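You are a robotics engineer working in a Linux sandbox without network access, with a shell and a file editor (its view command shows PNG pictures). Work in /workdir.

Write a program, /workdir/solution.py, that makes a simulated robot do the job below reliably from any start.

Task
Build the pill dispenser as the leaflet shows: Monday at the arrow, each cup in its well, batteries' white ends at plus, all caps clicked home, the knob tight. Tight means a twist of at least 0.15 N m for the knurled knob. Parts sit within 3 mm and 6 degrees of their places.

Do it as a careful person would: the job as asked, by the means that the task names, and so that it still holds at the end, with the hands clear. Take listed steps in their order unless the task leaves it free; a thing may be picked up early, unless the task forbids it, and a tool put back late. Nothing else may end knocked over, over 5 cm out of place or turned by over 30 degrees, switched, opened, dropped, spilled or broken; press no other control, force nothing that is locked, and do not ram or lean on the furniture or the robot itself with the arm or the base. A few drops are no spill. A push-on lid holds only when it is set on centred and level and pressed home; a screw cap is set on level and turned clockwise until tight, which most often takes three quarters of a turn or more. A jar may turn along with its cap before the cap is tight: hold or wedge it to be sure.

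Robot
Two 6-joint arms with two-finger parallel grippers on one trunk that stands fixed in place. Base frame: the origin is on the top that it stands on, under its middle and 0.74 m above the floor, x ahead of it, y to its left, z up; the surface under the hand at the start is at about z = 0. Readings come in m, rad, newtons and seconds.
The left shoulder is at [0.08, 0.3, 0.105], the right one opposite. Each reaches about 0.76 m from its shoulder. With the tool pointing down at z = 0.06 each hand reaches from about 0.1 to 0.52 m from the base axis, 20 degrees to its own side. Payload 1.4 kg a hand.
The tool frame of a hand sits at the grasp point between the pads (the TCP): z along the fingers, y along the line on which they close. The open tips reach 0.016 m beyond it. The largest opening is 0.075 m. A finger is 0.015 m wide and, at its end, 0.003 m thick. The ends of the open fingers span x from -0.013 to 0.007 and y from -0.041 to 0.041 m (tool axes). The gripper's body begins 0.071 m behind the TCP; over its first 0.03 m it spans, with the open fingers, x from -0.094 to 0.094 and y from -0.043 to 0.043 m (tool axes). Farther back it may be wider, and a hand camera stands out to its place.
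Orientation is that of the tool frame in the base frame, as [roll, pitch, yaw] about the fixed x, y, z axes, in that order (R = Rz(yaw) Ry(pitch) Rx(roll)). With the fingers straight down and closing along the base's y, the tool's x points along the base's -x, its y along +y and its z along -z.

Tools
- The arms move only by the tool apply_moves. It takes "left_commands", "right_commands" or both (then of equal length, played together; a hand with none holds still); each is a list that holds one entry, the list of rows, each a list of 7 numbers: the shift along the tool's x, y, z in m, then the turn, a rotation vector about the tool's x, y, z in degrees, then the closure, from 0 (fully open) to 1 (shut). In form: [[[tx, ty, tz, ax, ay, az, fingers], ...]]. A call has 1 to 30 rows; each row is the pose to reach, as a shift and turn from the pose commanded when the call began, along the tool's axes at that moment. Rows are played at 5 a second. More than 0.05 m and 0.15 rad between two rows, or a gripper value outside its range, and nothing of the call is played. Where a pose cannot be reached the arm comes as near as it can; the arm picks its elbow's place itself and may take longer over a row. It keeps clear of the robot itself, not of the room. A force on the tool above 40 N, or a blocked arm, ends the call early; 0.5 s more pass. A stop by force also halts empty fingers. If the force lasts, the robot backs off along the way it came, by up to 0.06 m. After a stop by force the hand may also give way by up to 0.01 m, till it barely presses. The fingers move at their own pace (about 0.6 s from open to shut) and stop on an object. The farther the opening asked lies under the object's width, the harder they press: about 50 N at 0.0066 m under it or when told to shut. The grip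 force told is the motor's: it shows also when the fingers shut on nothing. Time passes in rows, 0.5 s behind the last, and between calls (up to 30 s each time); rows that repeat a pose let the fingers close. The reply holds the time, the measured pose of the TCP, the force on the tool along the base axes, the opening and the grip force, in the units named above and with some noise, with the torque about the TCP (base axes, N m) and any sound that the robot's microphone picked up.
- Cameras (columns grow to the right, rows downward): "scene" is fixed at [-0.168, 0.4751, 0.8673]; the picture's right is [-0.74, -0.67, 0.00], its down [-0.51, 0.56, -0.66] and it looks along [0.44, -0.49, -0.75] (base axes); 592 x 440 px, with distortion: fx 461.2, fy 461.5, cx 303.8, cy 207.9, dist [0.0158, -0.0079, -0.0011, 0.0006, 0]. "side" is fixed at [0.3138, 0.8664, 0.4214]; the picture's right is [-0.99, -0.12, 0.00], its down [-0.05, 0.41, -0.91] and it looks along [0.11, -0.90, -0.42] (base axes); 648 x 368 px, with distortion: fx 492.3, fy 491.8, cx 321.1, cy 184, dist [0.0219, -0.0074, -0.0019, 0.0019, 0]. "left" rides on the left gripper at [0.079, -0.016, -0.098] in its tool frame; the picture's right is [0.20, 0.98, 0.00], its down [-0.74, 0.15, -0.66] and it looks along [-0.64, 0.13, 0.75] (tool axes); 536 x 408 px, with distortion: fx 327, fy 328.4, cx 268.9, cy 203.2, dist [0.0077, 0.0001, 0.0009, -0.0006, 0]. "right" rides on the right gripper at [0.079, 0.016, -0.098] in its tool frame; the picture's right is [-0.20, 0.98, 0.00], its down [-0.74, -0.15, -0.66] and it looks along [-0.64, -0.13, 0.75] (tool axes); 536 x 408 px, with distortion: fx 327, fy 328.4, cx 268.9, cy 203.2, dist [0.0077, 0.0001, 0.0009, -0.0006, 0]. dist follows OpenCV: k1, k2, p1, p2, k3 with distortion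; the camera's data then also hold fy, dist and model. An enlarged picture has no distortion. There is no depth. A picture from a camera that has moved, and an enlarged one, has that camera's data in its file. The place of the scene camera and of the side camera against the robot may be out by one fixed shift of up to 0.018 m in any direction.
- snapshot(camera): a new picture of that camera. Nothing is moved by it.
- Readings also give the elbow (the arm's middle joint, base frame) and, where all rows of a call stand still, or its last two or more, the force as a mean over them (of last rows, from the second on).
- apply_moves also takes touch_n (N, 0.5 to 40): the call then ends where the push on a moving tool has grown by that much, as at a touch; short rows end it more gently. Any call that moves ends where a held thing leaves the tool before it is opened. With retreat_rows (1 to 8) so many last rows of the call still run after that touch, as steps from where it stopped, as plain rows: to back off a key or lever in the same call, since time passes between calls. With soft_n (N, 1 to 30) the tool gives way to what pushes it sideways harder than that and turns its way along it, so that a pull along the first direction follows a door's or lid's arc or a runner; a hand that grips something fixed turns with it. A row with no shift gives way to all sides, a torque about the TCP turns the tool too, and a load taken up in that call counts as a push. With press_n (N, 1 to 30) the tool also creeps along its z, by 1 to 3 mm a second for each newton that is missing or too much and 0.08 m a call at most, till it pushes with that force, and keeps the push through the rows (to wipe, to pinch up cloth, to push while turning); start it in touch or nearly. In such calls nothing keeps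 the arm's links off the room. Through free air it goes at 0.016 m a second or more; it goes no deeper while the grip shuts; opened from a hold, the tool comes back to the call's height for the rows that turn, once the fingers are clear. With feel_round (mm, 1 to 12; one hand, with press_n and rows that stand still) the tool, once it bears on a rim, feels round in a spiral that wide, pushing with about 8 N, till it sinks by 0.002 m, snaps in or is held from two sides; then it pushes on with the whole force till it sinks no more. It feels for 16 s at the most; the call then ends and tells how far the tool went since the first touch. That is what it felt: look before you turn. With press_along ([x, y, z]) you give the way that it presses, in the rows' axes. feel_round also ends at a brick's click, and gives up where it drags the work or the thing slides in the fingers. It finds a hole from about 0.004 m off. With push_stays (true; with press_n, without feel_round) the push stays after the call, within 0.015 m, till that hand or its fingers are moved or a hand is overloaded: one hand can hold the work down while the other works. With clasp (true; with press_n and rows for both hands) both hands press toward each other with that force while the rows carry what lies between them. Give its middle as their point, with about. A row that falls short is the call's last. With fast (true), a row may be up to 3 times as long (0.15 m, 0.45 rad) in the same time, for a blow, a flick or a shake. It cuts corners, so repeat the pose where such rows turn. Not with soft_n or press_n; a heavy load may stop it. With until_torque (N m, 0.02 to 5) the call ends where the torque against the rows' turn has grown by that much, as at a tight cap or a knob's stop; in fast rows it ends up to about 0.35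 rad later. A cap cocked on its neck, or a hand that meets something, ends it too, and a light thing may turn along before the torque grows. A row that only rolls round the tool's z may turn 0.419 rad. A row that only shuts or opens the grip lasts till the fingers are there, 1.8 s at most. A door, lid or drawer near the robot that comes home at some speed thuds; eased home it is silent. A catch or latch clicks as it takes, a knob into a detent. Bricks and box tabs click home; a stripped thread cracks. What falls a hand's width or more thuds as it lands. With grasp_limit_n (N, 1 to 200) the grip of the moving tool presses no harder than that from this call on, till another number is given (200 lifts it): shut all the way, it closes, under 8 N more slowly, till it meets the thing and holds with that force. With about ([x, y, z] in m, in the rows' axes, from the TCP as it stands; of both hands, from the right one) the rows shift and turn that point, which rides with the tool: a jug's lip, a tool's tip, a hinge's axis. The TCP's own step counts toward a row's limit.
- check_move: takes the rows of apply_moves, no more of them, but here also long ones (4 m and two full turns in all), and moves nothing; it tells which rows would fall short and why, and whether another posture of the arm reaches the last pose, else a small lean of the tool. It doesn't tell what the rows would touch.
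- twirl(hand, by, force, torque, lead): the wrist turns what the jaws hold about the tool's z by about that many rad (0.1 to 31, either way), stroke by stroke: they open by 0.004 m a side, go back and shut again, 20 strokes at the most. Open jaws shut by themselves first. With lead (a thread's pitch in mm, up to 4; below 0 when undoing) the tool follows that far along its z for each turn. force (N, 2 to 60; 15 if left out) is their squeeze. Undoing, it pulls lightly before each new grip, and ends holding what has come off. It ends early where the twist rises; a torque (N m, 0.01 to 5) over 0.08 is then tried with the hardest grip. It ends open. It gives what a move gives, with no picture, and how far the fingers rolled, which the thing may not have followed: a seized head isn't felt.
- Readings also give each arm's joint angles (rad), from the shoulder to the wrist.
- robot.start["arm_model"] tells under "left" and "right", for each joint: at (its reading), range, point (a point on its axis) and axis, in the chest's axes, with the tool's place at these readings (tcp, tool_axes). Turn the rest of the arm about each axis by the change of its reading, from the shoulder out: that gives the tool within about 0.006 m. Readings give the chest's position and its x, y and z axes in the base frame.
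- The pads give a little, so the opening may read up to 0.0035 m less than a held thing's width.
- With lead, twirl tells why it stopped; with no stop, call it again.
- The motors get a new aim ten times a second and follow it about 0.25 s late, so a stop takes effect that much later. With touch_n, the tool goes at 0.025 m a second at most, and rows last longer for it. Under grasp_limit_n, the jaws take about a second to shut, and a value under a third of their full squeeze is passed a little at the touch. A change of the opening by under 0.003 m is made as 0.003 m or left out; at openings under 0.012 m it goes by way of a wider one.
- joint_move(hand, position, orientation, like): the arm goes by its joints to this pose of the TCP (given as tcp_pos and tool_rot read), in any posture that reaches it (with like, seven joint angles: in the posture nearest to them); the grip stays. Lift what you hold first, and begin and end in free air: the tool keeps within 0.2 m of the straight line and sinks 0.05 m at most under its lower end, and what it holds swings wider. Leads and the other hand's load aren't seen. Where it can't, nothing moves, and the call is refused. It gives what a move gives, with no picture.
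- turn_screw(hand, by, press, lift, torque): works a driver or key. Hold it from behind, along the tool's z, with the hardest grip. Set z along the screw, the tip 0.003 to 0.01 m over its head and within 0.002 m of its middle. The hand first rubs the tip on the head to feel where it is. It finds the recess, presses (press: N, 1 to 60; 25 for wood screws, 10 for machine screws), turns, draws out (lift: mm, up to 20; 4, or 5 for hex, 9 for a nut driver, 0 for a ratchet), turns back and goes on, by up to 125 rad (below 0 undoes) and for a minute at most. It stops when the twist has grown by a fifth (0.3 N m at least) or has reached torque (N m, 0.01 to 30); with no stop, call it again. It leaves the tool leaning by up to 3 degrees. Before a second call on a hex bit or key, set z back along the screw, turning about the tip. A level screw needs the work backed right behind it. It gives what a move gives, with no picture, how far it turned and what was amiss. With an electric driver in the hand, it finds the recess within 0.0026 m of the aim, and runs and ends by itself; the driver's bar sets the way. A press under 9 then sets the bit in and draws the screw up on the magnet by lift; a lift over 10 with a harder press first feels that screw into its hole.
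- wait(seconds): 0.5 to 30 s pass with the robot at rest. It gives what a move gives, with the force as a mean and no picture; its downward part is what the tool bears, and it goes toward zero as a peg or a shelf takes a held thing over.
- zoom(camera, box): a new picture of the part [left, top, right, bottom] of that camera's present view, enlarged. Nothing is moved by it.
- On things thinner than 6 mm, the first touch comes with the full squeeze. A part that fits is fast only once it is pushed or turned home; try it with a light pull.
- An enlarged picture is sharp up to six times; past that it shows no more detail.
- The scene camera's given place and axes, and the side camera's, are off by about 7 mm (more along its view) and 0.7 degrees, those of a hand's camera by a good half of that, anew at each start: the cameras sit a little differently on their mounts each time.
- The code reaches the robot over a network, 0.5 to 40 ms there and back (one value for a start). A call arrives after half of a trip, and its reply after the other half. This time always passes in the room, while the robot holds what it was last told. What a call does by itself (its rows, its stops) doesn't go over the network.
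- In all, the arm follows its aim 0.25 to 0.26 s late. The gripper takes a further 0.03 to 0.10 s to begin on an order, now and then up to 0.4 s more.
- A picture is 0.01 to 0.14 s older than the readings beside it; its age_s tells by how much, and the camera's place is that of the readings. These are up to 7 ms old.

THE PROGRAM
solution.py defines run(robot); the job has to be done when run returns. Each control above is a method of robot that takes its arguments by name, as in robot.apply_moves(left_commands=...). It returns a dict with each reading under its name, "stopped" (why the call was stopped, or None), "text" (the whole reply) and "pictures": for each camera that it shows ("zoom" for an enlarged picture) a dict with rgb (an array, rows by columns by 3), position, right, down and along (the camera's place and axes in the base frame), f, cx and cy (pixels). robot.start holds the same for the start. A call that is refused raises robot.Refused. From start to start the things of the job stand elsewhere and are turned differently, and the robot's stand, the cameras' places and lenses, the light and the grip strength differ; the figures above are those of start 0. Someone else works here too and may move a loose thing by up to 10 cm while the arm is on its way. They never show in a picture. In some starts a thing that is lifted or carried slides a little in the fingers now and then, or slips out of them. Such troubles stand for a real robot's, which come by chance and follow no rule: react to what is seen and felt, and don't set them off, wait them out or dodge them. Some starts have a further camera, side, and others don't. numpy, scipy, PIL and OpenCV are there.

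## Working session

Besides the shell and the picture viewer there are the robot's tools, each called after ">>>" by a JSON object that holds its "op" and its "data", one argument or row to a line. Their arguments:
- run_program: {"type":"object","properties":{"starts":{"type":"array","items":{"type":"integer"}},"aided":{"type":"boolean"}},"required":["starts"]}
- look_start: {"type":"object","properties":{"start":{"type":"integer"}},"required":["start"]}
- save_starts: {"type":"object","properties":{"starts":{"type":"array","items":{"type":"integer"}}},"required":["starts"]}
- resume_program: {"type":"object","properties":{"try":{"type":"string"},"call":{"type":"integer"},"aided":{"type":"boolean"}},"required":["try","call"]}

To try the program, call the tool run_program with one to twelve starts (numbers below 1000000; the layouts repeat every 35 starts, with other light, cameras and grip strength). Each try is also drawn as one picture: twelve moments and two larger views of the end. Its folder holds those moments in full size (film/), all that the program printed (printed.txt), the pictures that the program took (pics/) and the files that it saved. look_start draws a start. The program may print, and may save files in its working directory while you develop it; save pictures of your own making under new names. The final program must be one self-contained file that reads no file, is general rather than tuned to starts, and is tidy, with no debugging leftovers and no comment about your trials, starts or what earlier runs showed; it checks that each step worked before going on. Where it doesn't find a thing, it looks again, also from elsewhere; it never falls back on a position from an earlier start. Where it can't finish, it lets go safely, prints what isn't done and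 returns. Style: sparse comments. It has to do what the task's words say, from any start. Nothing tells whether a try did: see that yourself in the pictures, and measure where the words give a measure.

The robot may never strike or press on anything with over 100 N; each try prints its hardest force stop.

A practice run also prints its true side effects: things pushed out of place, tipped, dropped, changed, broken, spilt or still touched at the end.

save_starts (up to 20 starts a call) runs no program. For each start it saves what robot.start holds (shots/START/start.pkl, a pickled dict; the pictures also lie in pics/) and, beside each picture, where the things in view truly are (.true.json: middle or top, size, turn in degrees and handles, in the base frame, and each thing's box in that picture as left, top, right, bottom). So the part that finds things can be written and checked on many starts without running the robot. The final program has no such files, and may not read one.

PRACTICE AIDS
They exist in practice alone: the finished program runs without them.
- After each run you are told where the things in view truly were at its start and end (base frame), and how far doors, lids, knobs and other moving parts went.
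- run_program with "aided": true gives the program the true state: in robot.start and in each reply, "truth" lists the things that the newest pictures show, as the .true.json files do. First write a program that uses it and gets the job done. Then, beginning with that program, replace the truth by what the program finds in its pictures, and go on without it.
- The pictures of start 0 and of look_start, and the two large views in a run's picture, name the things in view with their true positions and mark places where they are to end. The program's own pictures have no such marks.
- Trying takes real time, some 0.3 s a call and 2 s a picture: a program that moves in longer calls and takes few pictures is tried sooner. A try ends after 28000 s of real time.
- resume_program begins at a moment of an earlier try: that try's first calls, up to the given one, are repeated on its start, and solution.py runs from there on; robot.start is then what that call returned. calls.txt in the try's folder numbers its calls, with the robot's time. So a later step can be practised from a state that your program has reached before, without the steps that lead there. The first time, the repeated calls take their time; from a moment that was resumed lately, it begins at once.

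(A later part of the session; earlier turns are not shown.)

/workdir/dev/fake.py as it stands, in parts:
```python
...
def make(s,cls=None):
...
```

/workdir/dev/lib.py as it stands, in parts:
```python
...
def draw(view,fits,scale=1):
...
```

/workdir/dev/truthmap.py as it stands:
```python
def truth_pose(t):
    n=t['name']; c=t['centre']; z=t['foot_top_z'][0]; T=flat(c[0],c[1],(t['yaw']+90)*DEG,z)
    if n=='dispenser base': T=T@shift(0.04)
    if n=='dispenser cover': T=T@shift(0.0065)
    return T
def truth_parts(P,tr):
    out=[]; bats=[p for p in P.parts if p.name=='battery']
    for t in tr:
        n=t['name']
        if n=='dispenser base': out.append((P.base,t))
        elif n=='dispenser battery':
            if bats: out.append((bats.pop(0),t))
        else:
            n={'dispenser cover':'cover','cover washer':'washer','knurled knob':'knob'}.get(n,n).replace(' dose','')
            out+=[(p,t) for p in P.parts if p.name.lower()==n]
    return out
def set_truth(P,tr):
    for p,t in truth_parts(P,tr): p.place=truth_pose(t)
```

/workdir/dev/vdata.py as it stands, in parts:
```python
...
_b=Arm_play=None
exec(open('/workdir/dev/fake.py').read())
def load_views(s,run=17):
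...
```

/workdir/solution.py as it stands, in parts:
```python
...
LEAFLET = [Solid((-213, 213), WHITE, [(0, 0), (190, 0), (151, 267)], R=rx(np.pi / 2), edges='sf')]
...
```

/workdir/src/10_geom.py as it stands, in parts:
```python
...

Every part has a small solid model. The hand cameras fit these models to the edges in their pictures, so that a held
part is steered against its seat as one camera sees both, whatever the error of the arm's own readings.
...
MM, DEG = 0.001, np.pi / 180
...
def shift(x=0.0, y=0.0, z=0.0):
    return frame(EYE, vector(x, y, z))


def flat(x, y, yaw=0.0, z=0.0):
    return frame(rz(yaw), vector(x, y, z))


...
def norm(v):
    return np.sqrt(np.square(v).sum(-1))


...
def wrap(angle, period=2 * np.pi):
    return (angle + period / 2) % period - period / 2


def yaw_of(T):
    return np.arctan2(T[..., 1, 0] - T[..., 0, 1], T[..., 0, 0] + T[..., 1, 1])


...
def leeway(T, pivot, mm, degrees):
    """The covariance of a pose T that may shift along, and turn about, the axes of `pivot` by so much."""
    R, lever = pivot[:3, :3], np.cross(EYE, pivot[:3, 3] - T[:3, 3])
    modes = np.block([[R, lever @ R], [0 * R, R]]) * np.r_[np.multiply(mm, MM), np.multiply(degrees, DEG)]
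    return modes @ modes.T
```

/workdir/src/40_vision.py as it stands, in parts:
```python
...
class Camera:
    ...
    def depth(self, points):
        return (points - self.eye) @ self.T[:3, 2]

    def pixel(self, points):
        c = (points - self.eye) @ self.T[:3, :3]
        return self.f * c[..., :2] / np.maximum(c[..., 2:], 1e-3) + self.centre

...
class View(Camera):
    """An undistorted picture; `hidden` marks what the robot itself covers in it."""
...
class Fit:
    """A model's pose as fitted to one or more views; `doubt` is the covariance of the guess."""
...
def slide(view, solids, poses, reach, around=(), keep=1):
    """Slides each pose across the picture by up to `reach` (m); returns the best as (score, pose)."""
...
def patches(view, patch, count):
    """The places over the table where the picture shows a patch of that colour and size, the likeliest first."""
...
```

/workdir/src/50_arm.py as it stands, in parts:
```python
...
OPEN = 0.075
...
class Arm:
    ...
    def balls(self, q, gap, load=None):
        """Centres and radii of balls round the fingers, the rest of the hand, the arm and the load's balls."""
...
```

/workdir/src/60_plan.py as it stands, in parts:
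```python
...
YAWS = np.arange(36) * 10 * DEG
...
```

```bash
cd /workdir && export OMP_NUM_THREADS=1 OPENBLAS_NUM_THREADS=1 && cat > dev/t3.py <<'E'
__name__='x'
exec(open('/workdir/dev/fake.py').read())
def hide_arms(P,v):
    for arm in P.arms:
        for c,r in zip(*arm.balls(arm.q,OPEN)):
            if v.depth(c)>0.1: cv2.circle(v.hidden,tuple(int(x) for x in v.pixel(c)),int(0.8*r*v.f/v.depth(c)),1,-1)
for s in map(int,sys.argv[1:]):
    P=make(s); true=P.base.pose
    for p in [P.base]+P.parts: p.place=None
    out=[]
    for cam in ('scene','side'):
        v=View(P.robot.start['pictures'][cam]); hide_arms(P,v); t0=time.time()
        res=[]
        for pt in patches(v,P.base.patch,4):
            _, radius, middle = P.base.patch
            poses=flat(*pt[:2],YAWS)@shift(*-middle[:2])
            for vote,T in slide(v,P.base.solids,poses,0.07,(),3):
                doubt = leeway(T, T, [15, 15, 0.2], [0.1, 0.1, 8]) + leeway(T, v.T, [3] * 3, [0.5] * 3)
                f=Fit([v],P.base.solids,T,doubt,(),5); res.append((f.score,vote,f.count,f.T))
        res.sort(key=lambda r:-r[0]*r[1])
        out.append(cam+' '+' '.join('%.2f/%.2f n%d (%.0f,%.0f)'%(a,b,n,norm((T-true)[:2,3])*1000,wrap(yaw_of(T)-yaw_of(true))/DEG) for a,b,n,T in res[:3])+' %.0fs'%(time.time()-t0))
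    print(s,' | '.join(out),flush=True)
E
python dev/t3.py $(seq 0 17) > /tmp/a.txt & python dev/t3.py $(seq 18 34) > /tmp/b.txt; wait; cat /tmp/a.txt /tmp/b.txt
```

```text
0 scene 0.79/0.65 n135 (25,-0) 0.52/0.31 n134 (28,1) 0.35/0.32 n117 (29,24) 6s | side 0.24/0.16 n147 (204,90) 0.21/0.15 n163 (319,-180) 0.21/0.15 n154 (320,1) 3s
1 scene 0.54/0.42 n67 (7,-2) 0.53/0.32 n70 (7,-1) 0.50/0.33 n37 (388,-116) 6s | side 0.68/0.52 n85 (16,-1) 0.71/0.44 n87 (3,-0) 0.59/0.30 n88 (10,3) 5s
2 scene 0.74/0.70 n153 (8,-0) 0.35/0.35 n126 (7,-27) 0.35/0.33 n145 (8,-17) 5s | side 0.29/0.20 n142 (359,144) 0.32/0.16 n88 (21,18) 0.28/0.16 n124 (23,-19) 4s
3 scene 0.80/0.67 n123 (16,-0) 0.79/0.30 n122 (13,-1) 0.33/0.30 n127 (13,-55) 6s | side  0s
4 scene 0.66/0.55 n74 (14,0) 0.66/0.30 n76 (14,-0) 0.50/0.29 n41 (13,19) 5s | side 0.30/0.20 n55 (145,162) 0.26/0.21 n41 (155,168) 0.27/0.20 n56 (154,179) 5s
5 scene 0.82/0.54 n143 (30,-0) 0.81/0.51 n142 (29,-1) 0.38/0.30 n135 (30,16) 5s | side 0.40/0.32 n55 (635,-46) 0.40/0.28 n53 (633,-66) 0.36/0.30 n52 (632,-55) 4s
6 scene 0.71/0.50 n116 (4,-1) 0.72/0.31 n116 (9,-1) 0.34/0.29 n31 (184,110) 4s | side 0.35/0.22 n112 (625,-87) 0.37/0.20 n112 (622,-75) 0.35/0.20 n108 (729,84) 2s
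7 scene 0.54/0.36 n118 (19,-1) 0.28/0.23 n57 (82,-129) 0.27/0.22 n112 (383,-14) 4s | side 0.69/0.56 n138 (16,-0) 0.39/0.32 n134 (20,-9) 0.39/0.32 n126 (23,45) 4s
8 scene 0.63/0.42 n67 (4,0) 0.60/0.31 n67 (9,1) 0.35/0.44 n8 (224,140) 4s | side 0.76/0.71 n112 (20,0) 0.36/0.35 n115 (20,-51) 0.34/0.32 n132 (19,51) 4s
9 scene 0.77/0.67 n133 (21,1) 0.76/0.34 n133 (21,1) 0.39/0.35 n109 (20,19) 4s | side 0.25/0.22 n59 (604,-50) 0.26/0.22 n59 (605,-40) 0.25/0.21 n58 (600,-79) 2s
10 scene 0.69/0.56 n120 (23,1) 0.70/0.27 n120 (22,0) 0.59/0.25 n118 (27,1) 6s | side 0.31/0.22 n124 (644,-101) 0.27/0.21 n136 (655,21) 0.25/0.22 n134 (674,33) 1s
11 scene 0.81/0.72 n112 (33,-0) 0.80/0.33 n112 (33,-0) 0.46/0.34 n113 (33,-49) 4s | side 0.34/0.28 n12 (255,90) 0.29/0.31 n11 (257,80) 0.32/0.24 n14 (251,100) 3s
12 scene 0.76/0.72 n145 (27,0) 0.38/0.33 n120 (27,-38) 0.32/0.33 n153 (26,53) 4s | side 0.22/0.16 n161 (282,81) 0.18/0.16 n200 (515,0) 0.20/0.14 n166 (331,149) 3s
13 scene 0.74/0.68 n142 (33,-1) 0.37/0.33 n147 (40,-18) 0.32/0.33 n146 (43,-31) 3s | side 0.22/0.14 n52 (600,-70) 0.20/0.15 n55 (598,-39) 0.15/0.14 n92 (511,-91) 1s
14 scene 0.71/0.68 n118 (24,-0) 0.71/0.32 n119 (22,1) 0.36/0.31 n54 (646,-71) 3s | side 0.32/0.21 n68 (286,-111) 0.32/0.19 n70 (261,101) 0.27/0.20 n73 (266,-120) 3s
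15 scene 0.74/0.64 n125 (20,-0) 0.74/0.34 n125 (20,-0) 0.39/0.32 n113 (21,18) 3s | side 0.63/0.36 n91 (22,-0) 0.62/0.32 n91 (21,-1) 0.61/0.25 n90 (27,1) 3s
16 scene 0.77/0.51 n131 (14,0) 0.77/0.39 n131 (15,-0) 0.70/0.39 n51 (14,-84) 3s | side 0.45/0.32 n39 (630,-46) 0.46/0.31 n38 (629,-56) 0.45/0.31 n41 (628,-66) 1s
17 scene 0.65/0.46 n90 (15,-0) 0.51/0.34 n34 (14,-51) 0.50/0.32 n33 (14,-70) 3s | side 0.70/0.56 n128 (15,-0) 0.70/0.30 n128 (11,0) 0.66/0.28 n129 (19,-1) 3s
18 scene 0.73/0.64 n135 (28,-0) 0.72/0.32 n135 (25,0) 0.35/0.32 n137 (32,-48) 6s | side 0.23/0.19 n169 (412,83) 0.23/0.16 n176 (411,92) 0.20/0.16 n143 (293,99) 5s
19 scene 0.34/0.24 n54 (410,141) 0.32/0.17 n92 (310,130) 0.32/0.17 n95 (303,141) 6s | side 0.49/0.33 n75 (18,0) 0.44/0.26 n46 (20,41) 0.40/0.25 n64 (25,78) 6s
20 scene 0.76/0.58 n153 (22,-0) 0.38/0.30 n161 (26,-18) 0.35/0.31 n146 (26,-48) 5s | side  0s
21 scene 0.49/0.43 n34 (15,-68) 0.45/0.41 n41 (15,-55) 0.42/0.41 n42 (16,-39) 5s | side 0.45/0.43 n97 (14,2) 0.41/0.30 n100 (19,28) 0.37/0.30 n93 (22,11) 1s
22 scene 0.63/0.26 n113 (33,1) 0.61/0.21 n113 (35,1) 0.35/0.26 n154 (364,9) 3s | side 0.58/0.47 n76 (26,-1) 0.58/0.32 n76 (34,-2) 0.57/0.30 n77 (13,1) 3s
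23 scene 0.82/0.57 n154 (17,0) 0.81/0.32 n156 (18,0) 0.37/0.31 n146 (16,18) 4s | side  0s
24 scene 0.72/0.67 n120 (18,-0) 0.62/0.30 n115 (18,0) 0.41/0.31 n110 (20,-41) 5s | side 0.34/0.29 n64 (623,-91) 0.27/0.26 n70 (617,-81) 0.21/0.26 n72 (621,-101) 1s
25 scene 0.28/0.24 n82 (330,-58) 0.28/0.23 n96 (326,-139) 0.25/0.22 n96 (331,-42) 4s | side 0.38/0.20 n110 (652,-76) 0.36/0.21 n107 (760,89) 0.27/0.20 n96 (667,23) 2s
26 scene 0.71/0.69 n109 (14,-0) 0.66/0.32 n102 (13,-0) 0.68/0.30 n112 (15,-1) 4s | side 0.60/0.50 n123 (2,-1) 0.54/0.29 n126 (2,0) 0.37/0.29 n95 (2,-30) 2s
27 scene 0.76/0.68 n124 (21,-0) 0.50/0.34 n59 (22,-121) 0.46/0.36 n84 (24,-54) 4s | side 0.60/0.54 n89 (21,0) 0.58/0.33 n89 (19,1) 0.54/0.30 n92 (23,-1) 4s
28 scene 0.66/0.59 n123 (11,1) 0.60/0.35 n121 (10,1) 0.61/0.33 n120 (11,2) 5s | side 0.46/0.27 n104 (7,0) 0.39/0.28 n60 (7,70) 0.35/0.30 n67 (7,75) 6s
29 scene 0.75/0.60 n149 (21,-1) 0.41/0.33 n107 (21,46) 0.39/0.31 n122 (23,70) 4s | side 0.37/0.27 n56 (25,-23) 0.32/0.28 n87 (22,-82) 0.32/0.26 n74 (20,-48) 4s
30 scene 0.55/0.38 n99 (8,0) 0.48/0.30 n56 (7,-35) 0.44/0.31 n79 (7,-47) 4s | side 0.39/0.22 n137 (729,94) 0.32/0.21 n112 (734,61) 0.30/0.22 n126 (650,28) 2s
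31 scene 0.81/0.62 n132 (18,-0) 0.80/0.40 n133 (17,0) 0.78/0.39 n44 (18,-85) 4s | side 0.29/0.28 n64 (626,-72) 0.20/0.27 n74 (609,-84) 0.14/0.27 n69 (612,-63) 1s
32 scene 0.77/0.66 n142 (8,0) 0.82/0.36 n38 (7,-102) 0.77/0.34 n41 (6,-109) 4s | side 0.32/0.27 n55 (606,-60) 0.30/0.28 n56 (600,-70) 0.30/0.27 n56 (601,-82) 4s
33 scene 0.77/0.63 n91 (32,1) 0.74/0.34 n94 (24,1) 0.77/0.27 n91 (39,0) 3s | side  0s
34 scene 0.29/0.16 n134 (328,107) 0.24/0.18 n108 (301,142) 0.28/0.15 n121 (235,-155) 5s | side 0.35/0.21 n38 (756,-105) 0.30/0.20 n38 (756,-95) 0.26/0.21 n36 (756,-114) 3s
```

```bash
cd /workdir && export OMP_NUM_THREADS=1 OPENBLAS_NUM_THREADS=1 && cat > dev/t3.py <<'E'
__name__='x'
exec(open('/workdir/dev/fake.py').read())
def hide_arms(P,v):
    for arm in P.arms:
        for c,r in zip(*arm.balls(arm.q,OPEN)):
            if v.depth(c)>0.1: cv2.circle(v.hidden,tuple(int(x) for x in v.pixel(c)),int(0.8*r*v.f/v.depth(c)),1,-1)
ims=[]
for s in map(int,sys.argv[1:]):
    P=make(s); true=P.bench
    out=[]
    for cam in ('scene',):
        v=View(P.robot.start['pictures'][cam]); hide_arms(P,v); t0=time.time()
        res=[]
        poses=flat(*np.meshgrid([0.42,0.52,0.62],np.arange(-0.5,0.51,0.1))).reshape(-1,4,4)
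        for vote,T in slide(v,LEAFLET,poses,0.08,(),5):
                doubt = leeway(T, T, [30, 30, 0.2], [0.1, 0.1, 3]) + leeway(T, v.T, [5] * 3, [0.5] * 3)
                f=Fit([v],LEAFLET,T,doubt,(),10); res.append((f.score,vote,f.count,f.T,f))
        res.sort(key=lambda r:-r[0]*np.sqrt(r[2]))
        out.append(cam+' '+' '.join('%.2f/%.2f n%d (%.0f,%.0f,%.0f,%.1f)'%(a,b,n,*(T-true)[:3,3]*1000,wrap(yaw_of(T)-yaw_of(true))/DEG) for a,b,n,T,f in res[:4])+' %.0fs'%(time.time()-t0))
        cv2.imwrite('/tmp/lf_%02d.png'%s,draw(v,[res[0][4]]))
    print(s,' | '.join(out),flush=True)
E
python dev/t3.py $(seq 0 17) > /tmp/a.txt & python dev/t3.py $(seq 18 34) > /tmp/b.txt; wait; cat /tmp/a.txt /tmp/b.txt; cat dev/mont.py
```

```text
0 scene 0.77/0.60 n75 (-17,14,-8,-0.1) 0.77/0.40 n75 (-17,14,-8,-0.1) 0.76/0.46 n75 (-17,15,-8,-0.2) 0.76/0.57 n75 (-17,15,-8,-0.2) 0s
1 scene 0.59/0.25 n80 (7,0,2,-1.1) 0.58/0.35 n79 (6,1,3,-1.1) 0.58/0.35 n79 (6,1,3,-1.1) 0.57/0.29 n80 (6,1,3,-1.2) 0s
2 scene 0.67/0.42 n87 (10,8,-5,-0.4) 0.67/0.48 n87 (10,8,-5,-0.4) 0.67/0.57 n87 (10,8,-5,-0.4) 0.67/0.45 n87 (10,8,-5,-0.4) 0s
3 scene 0.55/0.30 n88 (-34,-9,4,-1.7) 0.45/0.30 n90 (-36,-23,5,-1.5) 0.62/0.44 n44 (-17,892,4,0.5) 0.62/0.32 n44 (-16,894,3,0.6) 0s
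4 scene 0.62/0.33 n90 (-13,1,-2,0.1) 0.62/0.43 n90 (-12,0,-2,0.1) 0.62/0.26 n90 (-13,0,-2,0.1) 0.33/0.24 n84 (-11,-93,-4,0.4) 0s
5 scene 0.74/0.35 n114 (17,-1,11,-0.6) 0.74/0.41 n115 (17,-2,10,-0.6) 0.74/0.47 n114 (17,-2,10,-0.6) 0.64/0.36 n111 (17,-27,1,-0.3) 0s
6 scene 0.64/0.35 n85 (-2,0,-8,-0.8) 0.66/0.29 n79 (-1,-1,-9,-0.7) 0.63/0.57 n86 (-2,0,-8,-0.8) 0.60/0.32 n91 (-3,1,-7,-0.8) 0s
7 scene 0.64/0.37 n87 (9,-23,-5,0.6) 0.64/0.56 n87 (9,-23,-5,0.6) 0.64/0.33 n87 (9,-23,-5,0.6) 0.32/0.28 n80 (7,-106,-3,0.8) 0s
8 scene 0.64/0.22 n81 (0,4,-4,1.0) 0.64/0.34 n81 (0,3,-3,1.1) 0.64/0.34 n81 (0,4,-3,1.0) 0.43/0.35 n57 (-5,268,-3,1.0) 0s
9 scene 0.70/0.36 n80 (-6,-19,1,1.1) 0.70/0.46 n80 (-6,-19,1,1.1) 0.69/0.42 n81 (-6,-20,-0,1.2) 0.69/0.56 n81 (-6,-20,-0,1.1) 0s
10 scene 0.61/0.50 n85 (-23,-6,-6,0.1) 0.60/0.36 n85 (-25,-4,-4,0.0) 0.60/0.33 n84 (-23,-6,-6,0.1) 0.60/0.37 n84 (-23,-6,-6,0.1) 0s
11 scene 0.73/0.45 n99 (-21,-32,-11,-0.0) 0.72/0.67 n100 (-22,-32,-11,-0.1) 0.72/0.47 n100 (-22,-32,-11,-0.0) 0.42/0.36 n103 (-23,39,-8,-0.1) 0s
12 scene 0.66/0.45 n103 (5,-16,0,1.6) 0.65/0.37 n103 (4,-16,1,1.6) 0.65/0.44 n103 (5,-16,1,1.6) 0.51/0.45 n96 (6,-87,1,1.7) 0s
13 scene 0.66/0.47 n99 (31,-14,10,-0.5) 0.66/0.53 n99 (31,-13,10,-0.5) 0.66/0.46 n98 (30,-13,10,-0.6) 0.54/0.44 n67 (32,141,9,-0.4) 0s
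14 scene 0.67/0.54 n84 (17,3,13,0.6) 0.66/0.30 n83 (19,-1,11,0.7) 0.66/0.48 n83 (18,1,12,0.7) 0.66/0.32 n84 (18,0,12,0.7) 0s
15 scene 0.72/0.37 n102 (21,1,-0,0.3) 0.72/0.55 n102 (21,1,-0,0.3) 0.72/0.61 n102 (21,1,-0,0.2) 0.37/0.30 n107 (22,108,-2,0.5) 0s
16 scene 0.67/0.37 n82 (12,-19,-7,0.6) 0.67/0.63 n82 (12,-19,-7,0.6) 0.46/0.33 n77 (12,-119,-6,0.4) 0.38/0.32 n87 (10,50,-5,0.7) 0s
17 scene 0.64/0.44 n105 (2,19,-5,-0.2) 0.64/0.40 n105 (2,19,-5,-0.2) 0.64/0.40 n105 (2,19,-5,-0.2) 0.47/0.43 n100 (1,-33,-4,-0.1) 0s
18 scene 0.73/0.57 n80 (18,-30,2,0.8) 0.55/0.45 n80 (18,37,1,0.9) 0.53/0.36 n83 (16,59,3,0.5) 0.55/0.37 n78 (19,-76,2,0.8) 0s
19 scene 0.60/0.50 n68 (24,-30,12,0.1) 0.60/0.39 n68 (24,-30,12,0.1) 0.59/0.42 n68 (24,-30,12,0.1) 0.58/0.34 n68 (26,-32,10,0.2) 0s
20 scene 0.73/0.41 n75 (6,-27,2,0.2) 0.73/0.38 n75 (6,-27,2,0.1) 0.73/0.62 n75 (6,-26,3,0.1) 0.73/0.32 n75 (5,-26,3,0.1) 0s
21 scene 0.65/0.32 n85 (-9,-8,-2,-0.6) 0.65/0.47 n84 (-9,-8,-2,-0.6) 0.65/0.39 n84 (-9,-8,-3,-0.6) 0.65/0.35 n84 (-9,-8,-2,-0.6) 0s
22 scene 0.58/0.47 n104 (27,-8,16,-0.9) 0.56/0.30 n108 (26,-9,17,-0.8) 0.56/0.47 n108 (27,-9,17,-0.8) 0.55/0.40 n95 (28,-7,16,-1.1) 0s
23 scene 0.79/0.37 n75 (-4,15,-2,0.5) 0.79/0.47 n75 (-4,15,-2,0.6) 0.79/0.52 n75 (-4,15,-2,0.6) 0.79/0.42 n75 (-4,14,-2,0.6) 0s
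24 scene 0.73/0.47 n99 (20,-9,-4,0.3) 0.73/0.65 n99 (20,-9,-4,0.2) 0.73/0.40 n99 (20,-9,-4,0.2) 0.45/0.41 n79 (20,152,-4,0.2) 0s
25 scene 0.61/0.36 n90 (-31,21,-15,0.5) 0.60/0.36 n90 (-31,22,-15,0.5) 0.60/0.27 n90 (-32,22,-15,0.5) 0.27/0.21 n98 (-38,185,-8,-0.1) 0s
26 scene 0.70/0.50 n95 (-8,-4,17,-0.1) 0.70/0.40 n95 (-8,-4,17,-0.1) 0.42/0.38 n83 (-4,145,9,0.4) 0.41/0.33 n74 (-2,-165,11,0.4) 0s
27 scene 0.67/0.54 n83 (25,-4,-0,0.3) 0.67/0.63 n83 (24,-4,-0,0.3) 0.66/0.50 n84 (24,-3,0,0.3) 0.39/0.30 n90 (24,79,-0,0.3) 0s
28 scene 0.69/0.54 n76 (10,16,-1,0.0) 0.69/0.54 n75 (9,15,-1,0.2) 0.69/0.54 n76 (9,15,-1,0.1) 0.50/0.37 n78 (9,110,-1,0.1) 0s
29 scene 0.65/0.47 n81 (-19,-1,-3,-0.7) 0.63/0.39 n85 (-19,0,-2,-0.7) 0.63/0.43 n85 (-20,0,-2,-0.7) 0.63/0.32 n82 (-19,-0,-2,-0.7) 0s
30 scene 0.54/0.28 n67 (1,14,-5,0.0) 0.55/0.27 n65 (4,16,-7,-0.2) 0.54/0.30 n66 (3,15,-6,-0.1) 0.54/0.36 n66 (2,15,-6,-0.1) 0s
31 scene 0.71/0.59 n86 (21,-5,-6,0.6) 0.71/0.49 n86 (21,-5,-6,0.6) 0.71/0.43 n86 (21,-4,-6,0.6) 0.50/0.32 n86 (21,-32,-5,0.6) 0s
32 scene 0.65/0.34 n88 (3,-3,-7,0.7) 0.65/0.41 n87 (3,-4,-8,0.8) 0.65/0.62 n87 (3,-4,-8,0.8) 0.65/0.35 n87 (3,-3,-7,0.7) 0s
33 scene 0.54/0.42 n64 (15,-30,3,1.0) 0.45/0.33 n68 (13,39,3,1.0) 0.37/0.28 n28 (23,650,1,0.6) 0.22/0.29 n31 (23,771,-0,0.4) 0s
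34 scene 0.67/0.33 n84 (6,-12,2,-0.1) 0.66/0.45 n84 (6,-12,1,-0.1) 0.66/0.61 n84 (6,-12,2,-0.1) 0.66/0.43 n84 (6,-12,2,-0.1) 0s
import sys, cv2, numpy as np
def mont(files, out, cols=3, w=None, labels=None):
    ims=[cv2.imread(f) if isinstance(f,str) else f for f in files]
    if w: ims=[cv2.resize(i,(w,int(i.shape[0]*w/i.shape[1])),interpolation=cv2.INTER_AREA if w<i.shape[1] else cv2.INTER_CUBIC) for i in ims]
    H=max(i.shape[0] for i in ims); W=max(i.shape[1] for i in ims)
    rows=(len(ims)+cols-1)//cols
    M=np.zeros((rows*H,cols*W,3),np.uint8)
    for k,i in enumerate(ims):
        r,c=divmod(k,cols); M[r*H:r*H+i.shape[0],c*W:c*W+i.shape[1]]=i
        t=labels[k] if labels else (files[k][-28:] if isinstance(files[k],str) else str(k))
        cv2.putText(M,t,(c*W+4,r*H+14),0,0.45,(0,0,0),3); cv2.putText(M,t,(c*W+4,r*H+14),0,0.45,(0,255,255),1)
    cv2.imwrite(out,M)
if __name__=='__main__':
    mont(sys.argv[4:],sys.argv[1],int(sys.argv[2]),int(sys.argv[3]) or None)
```

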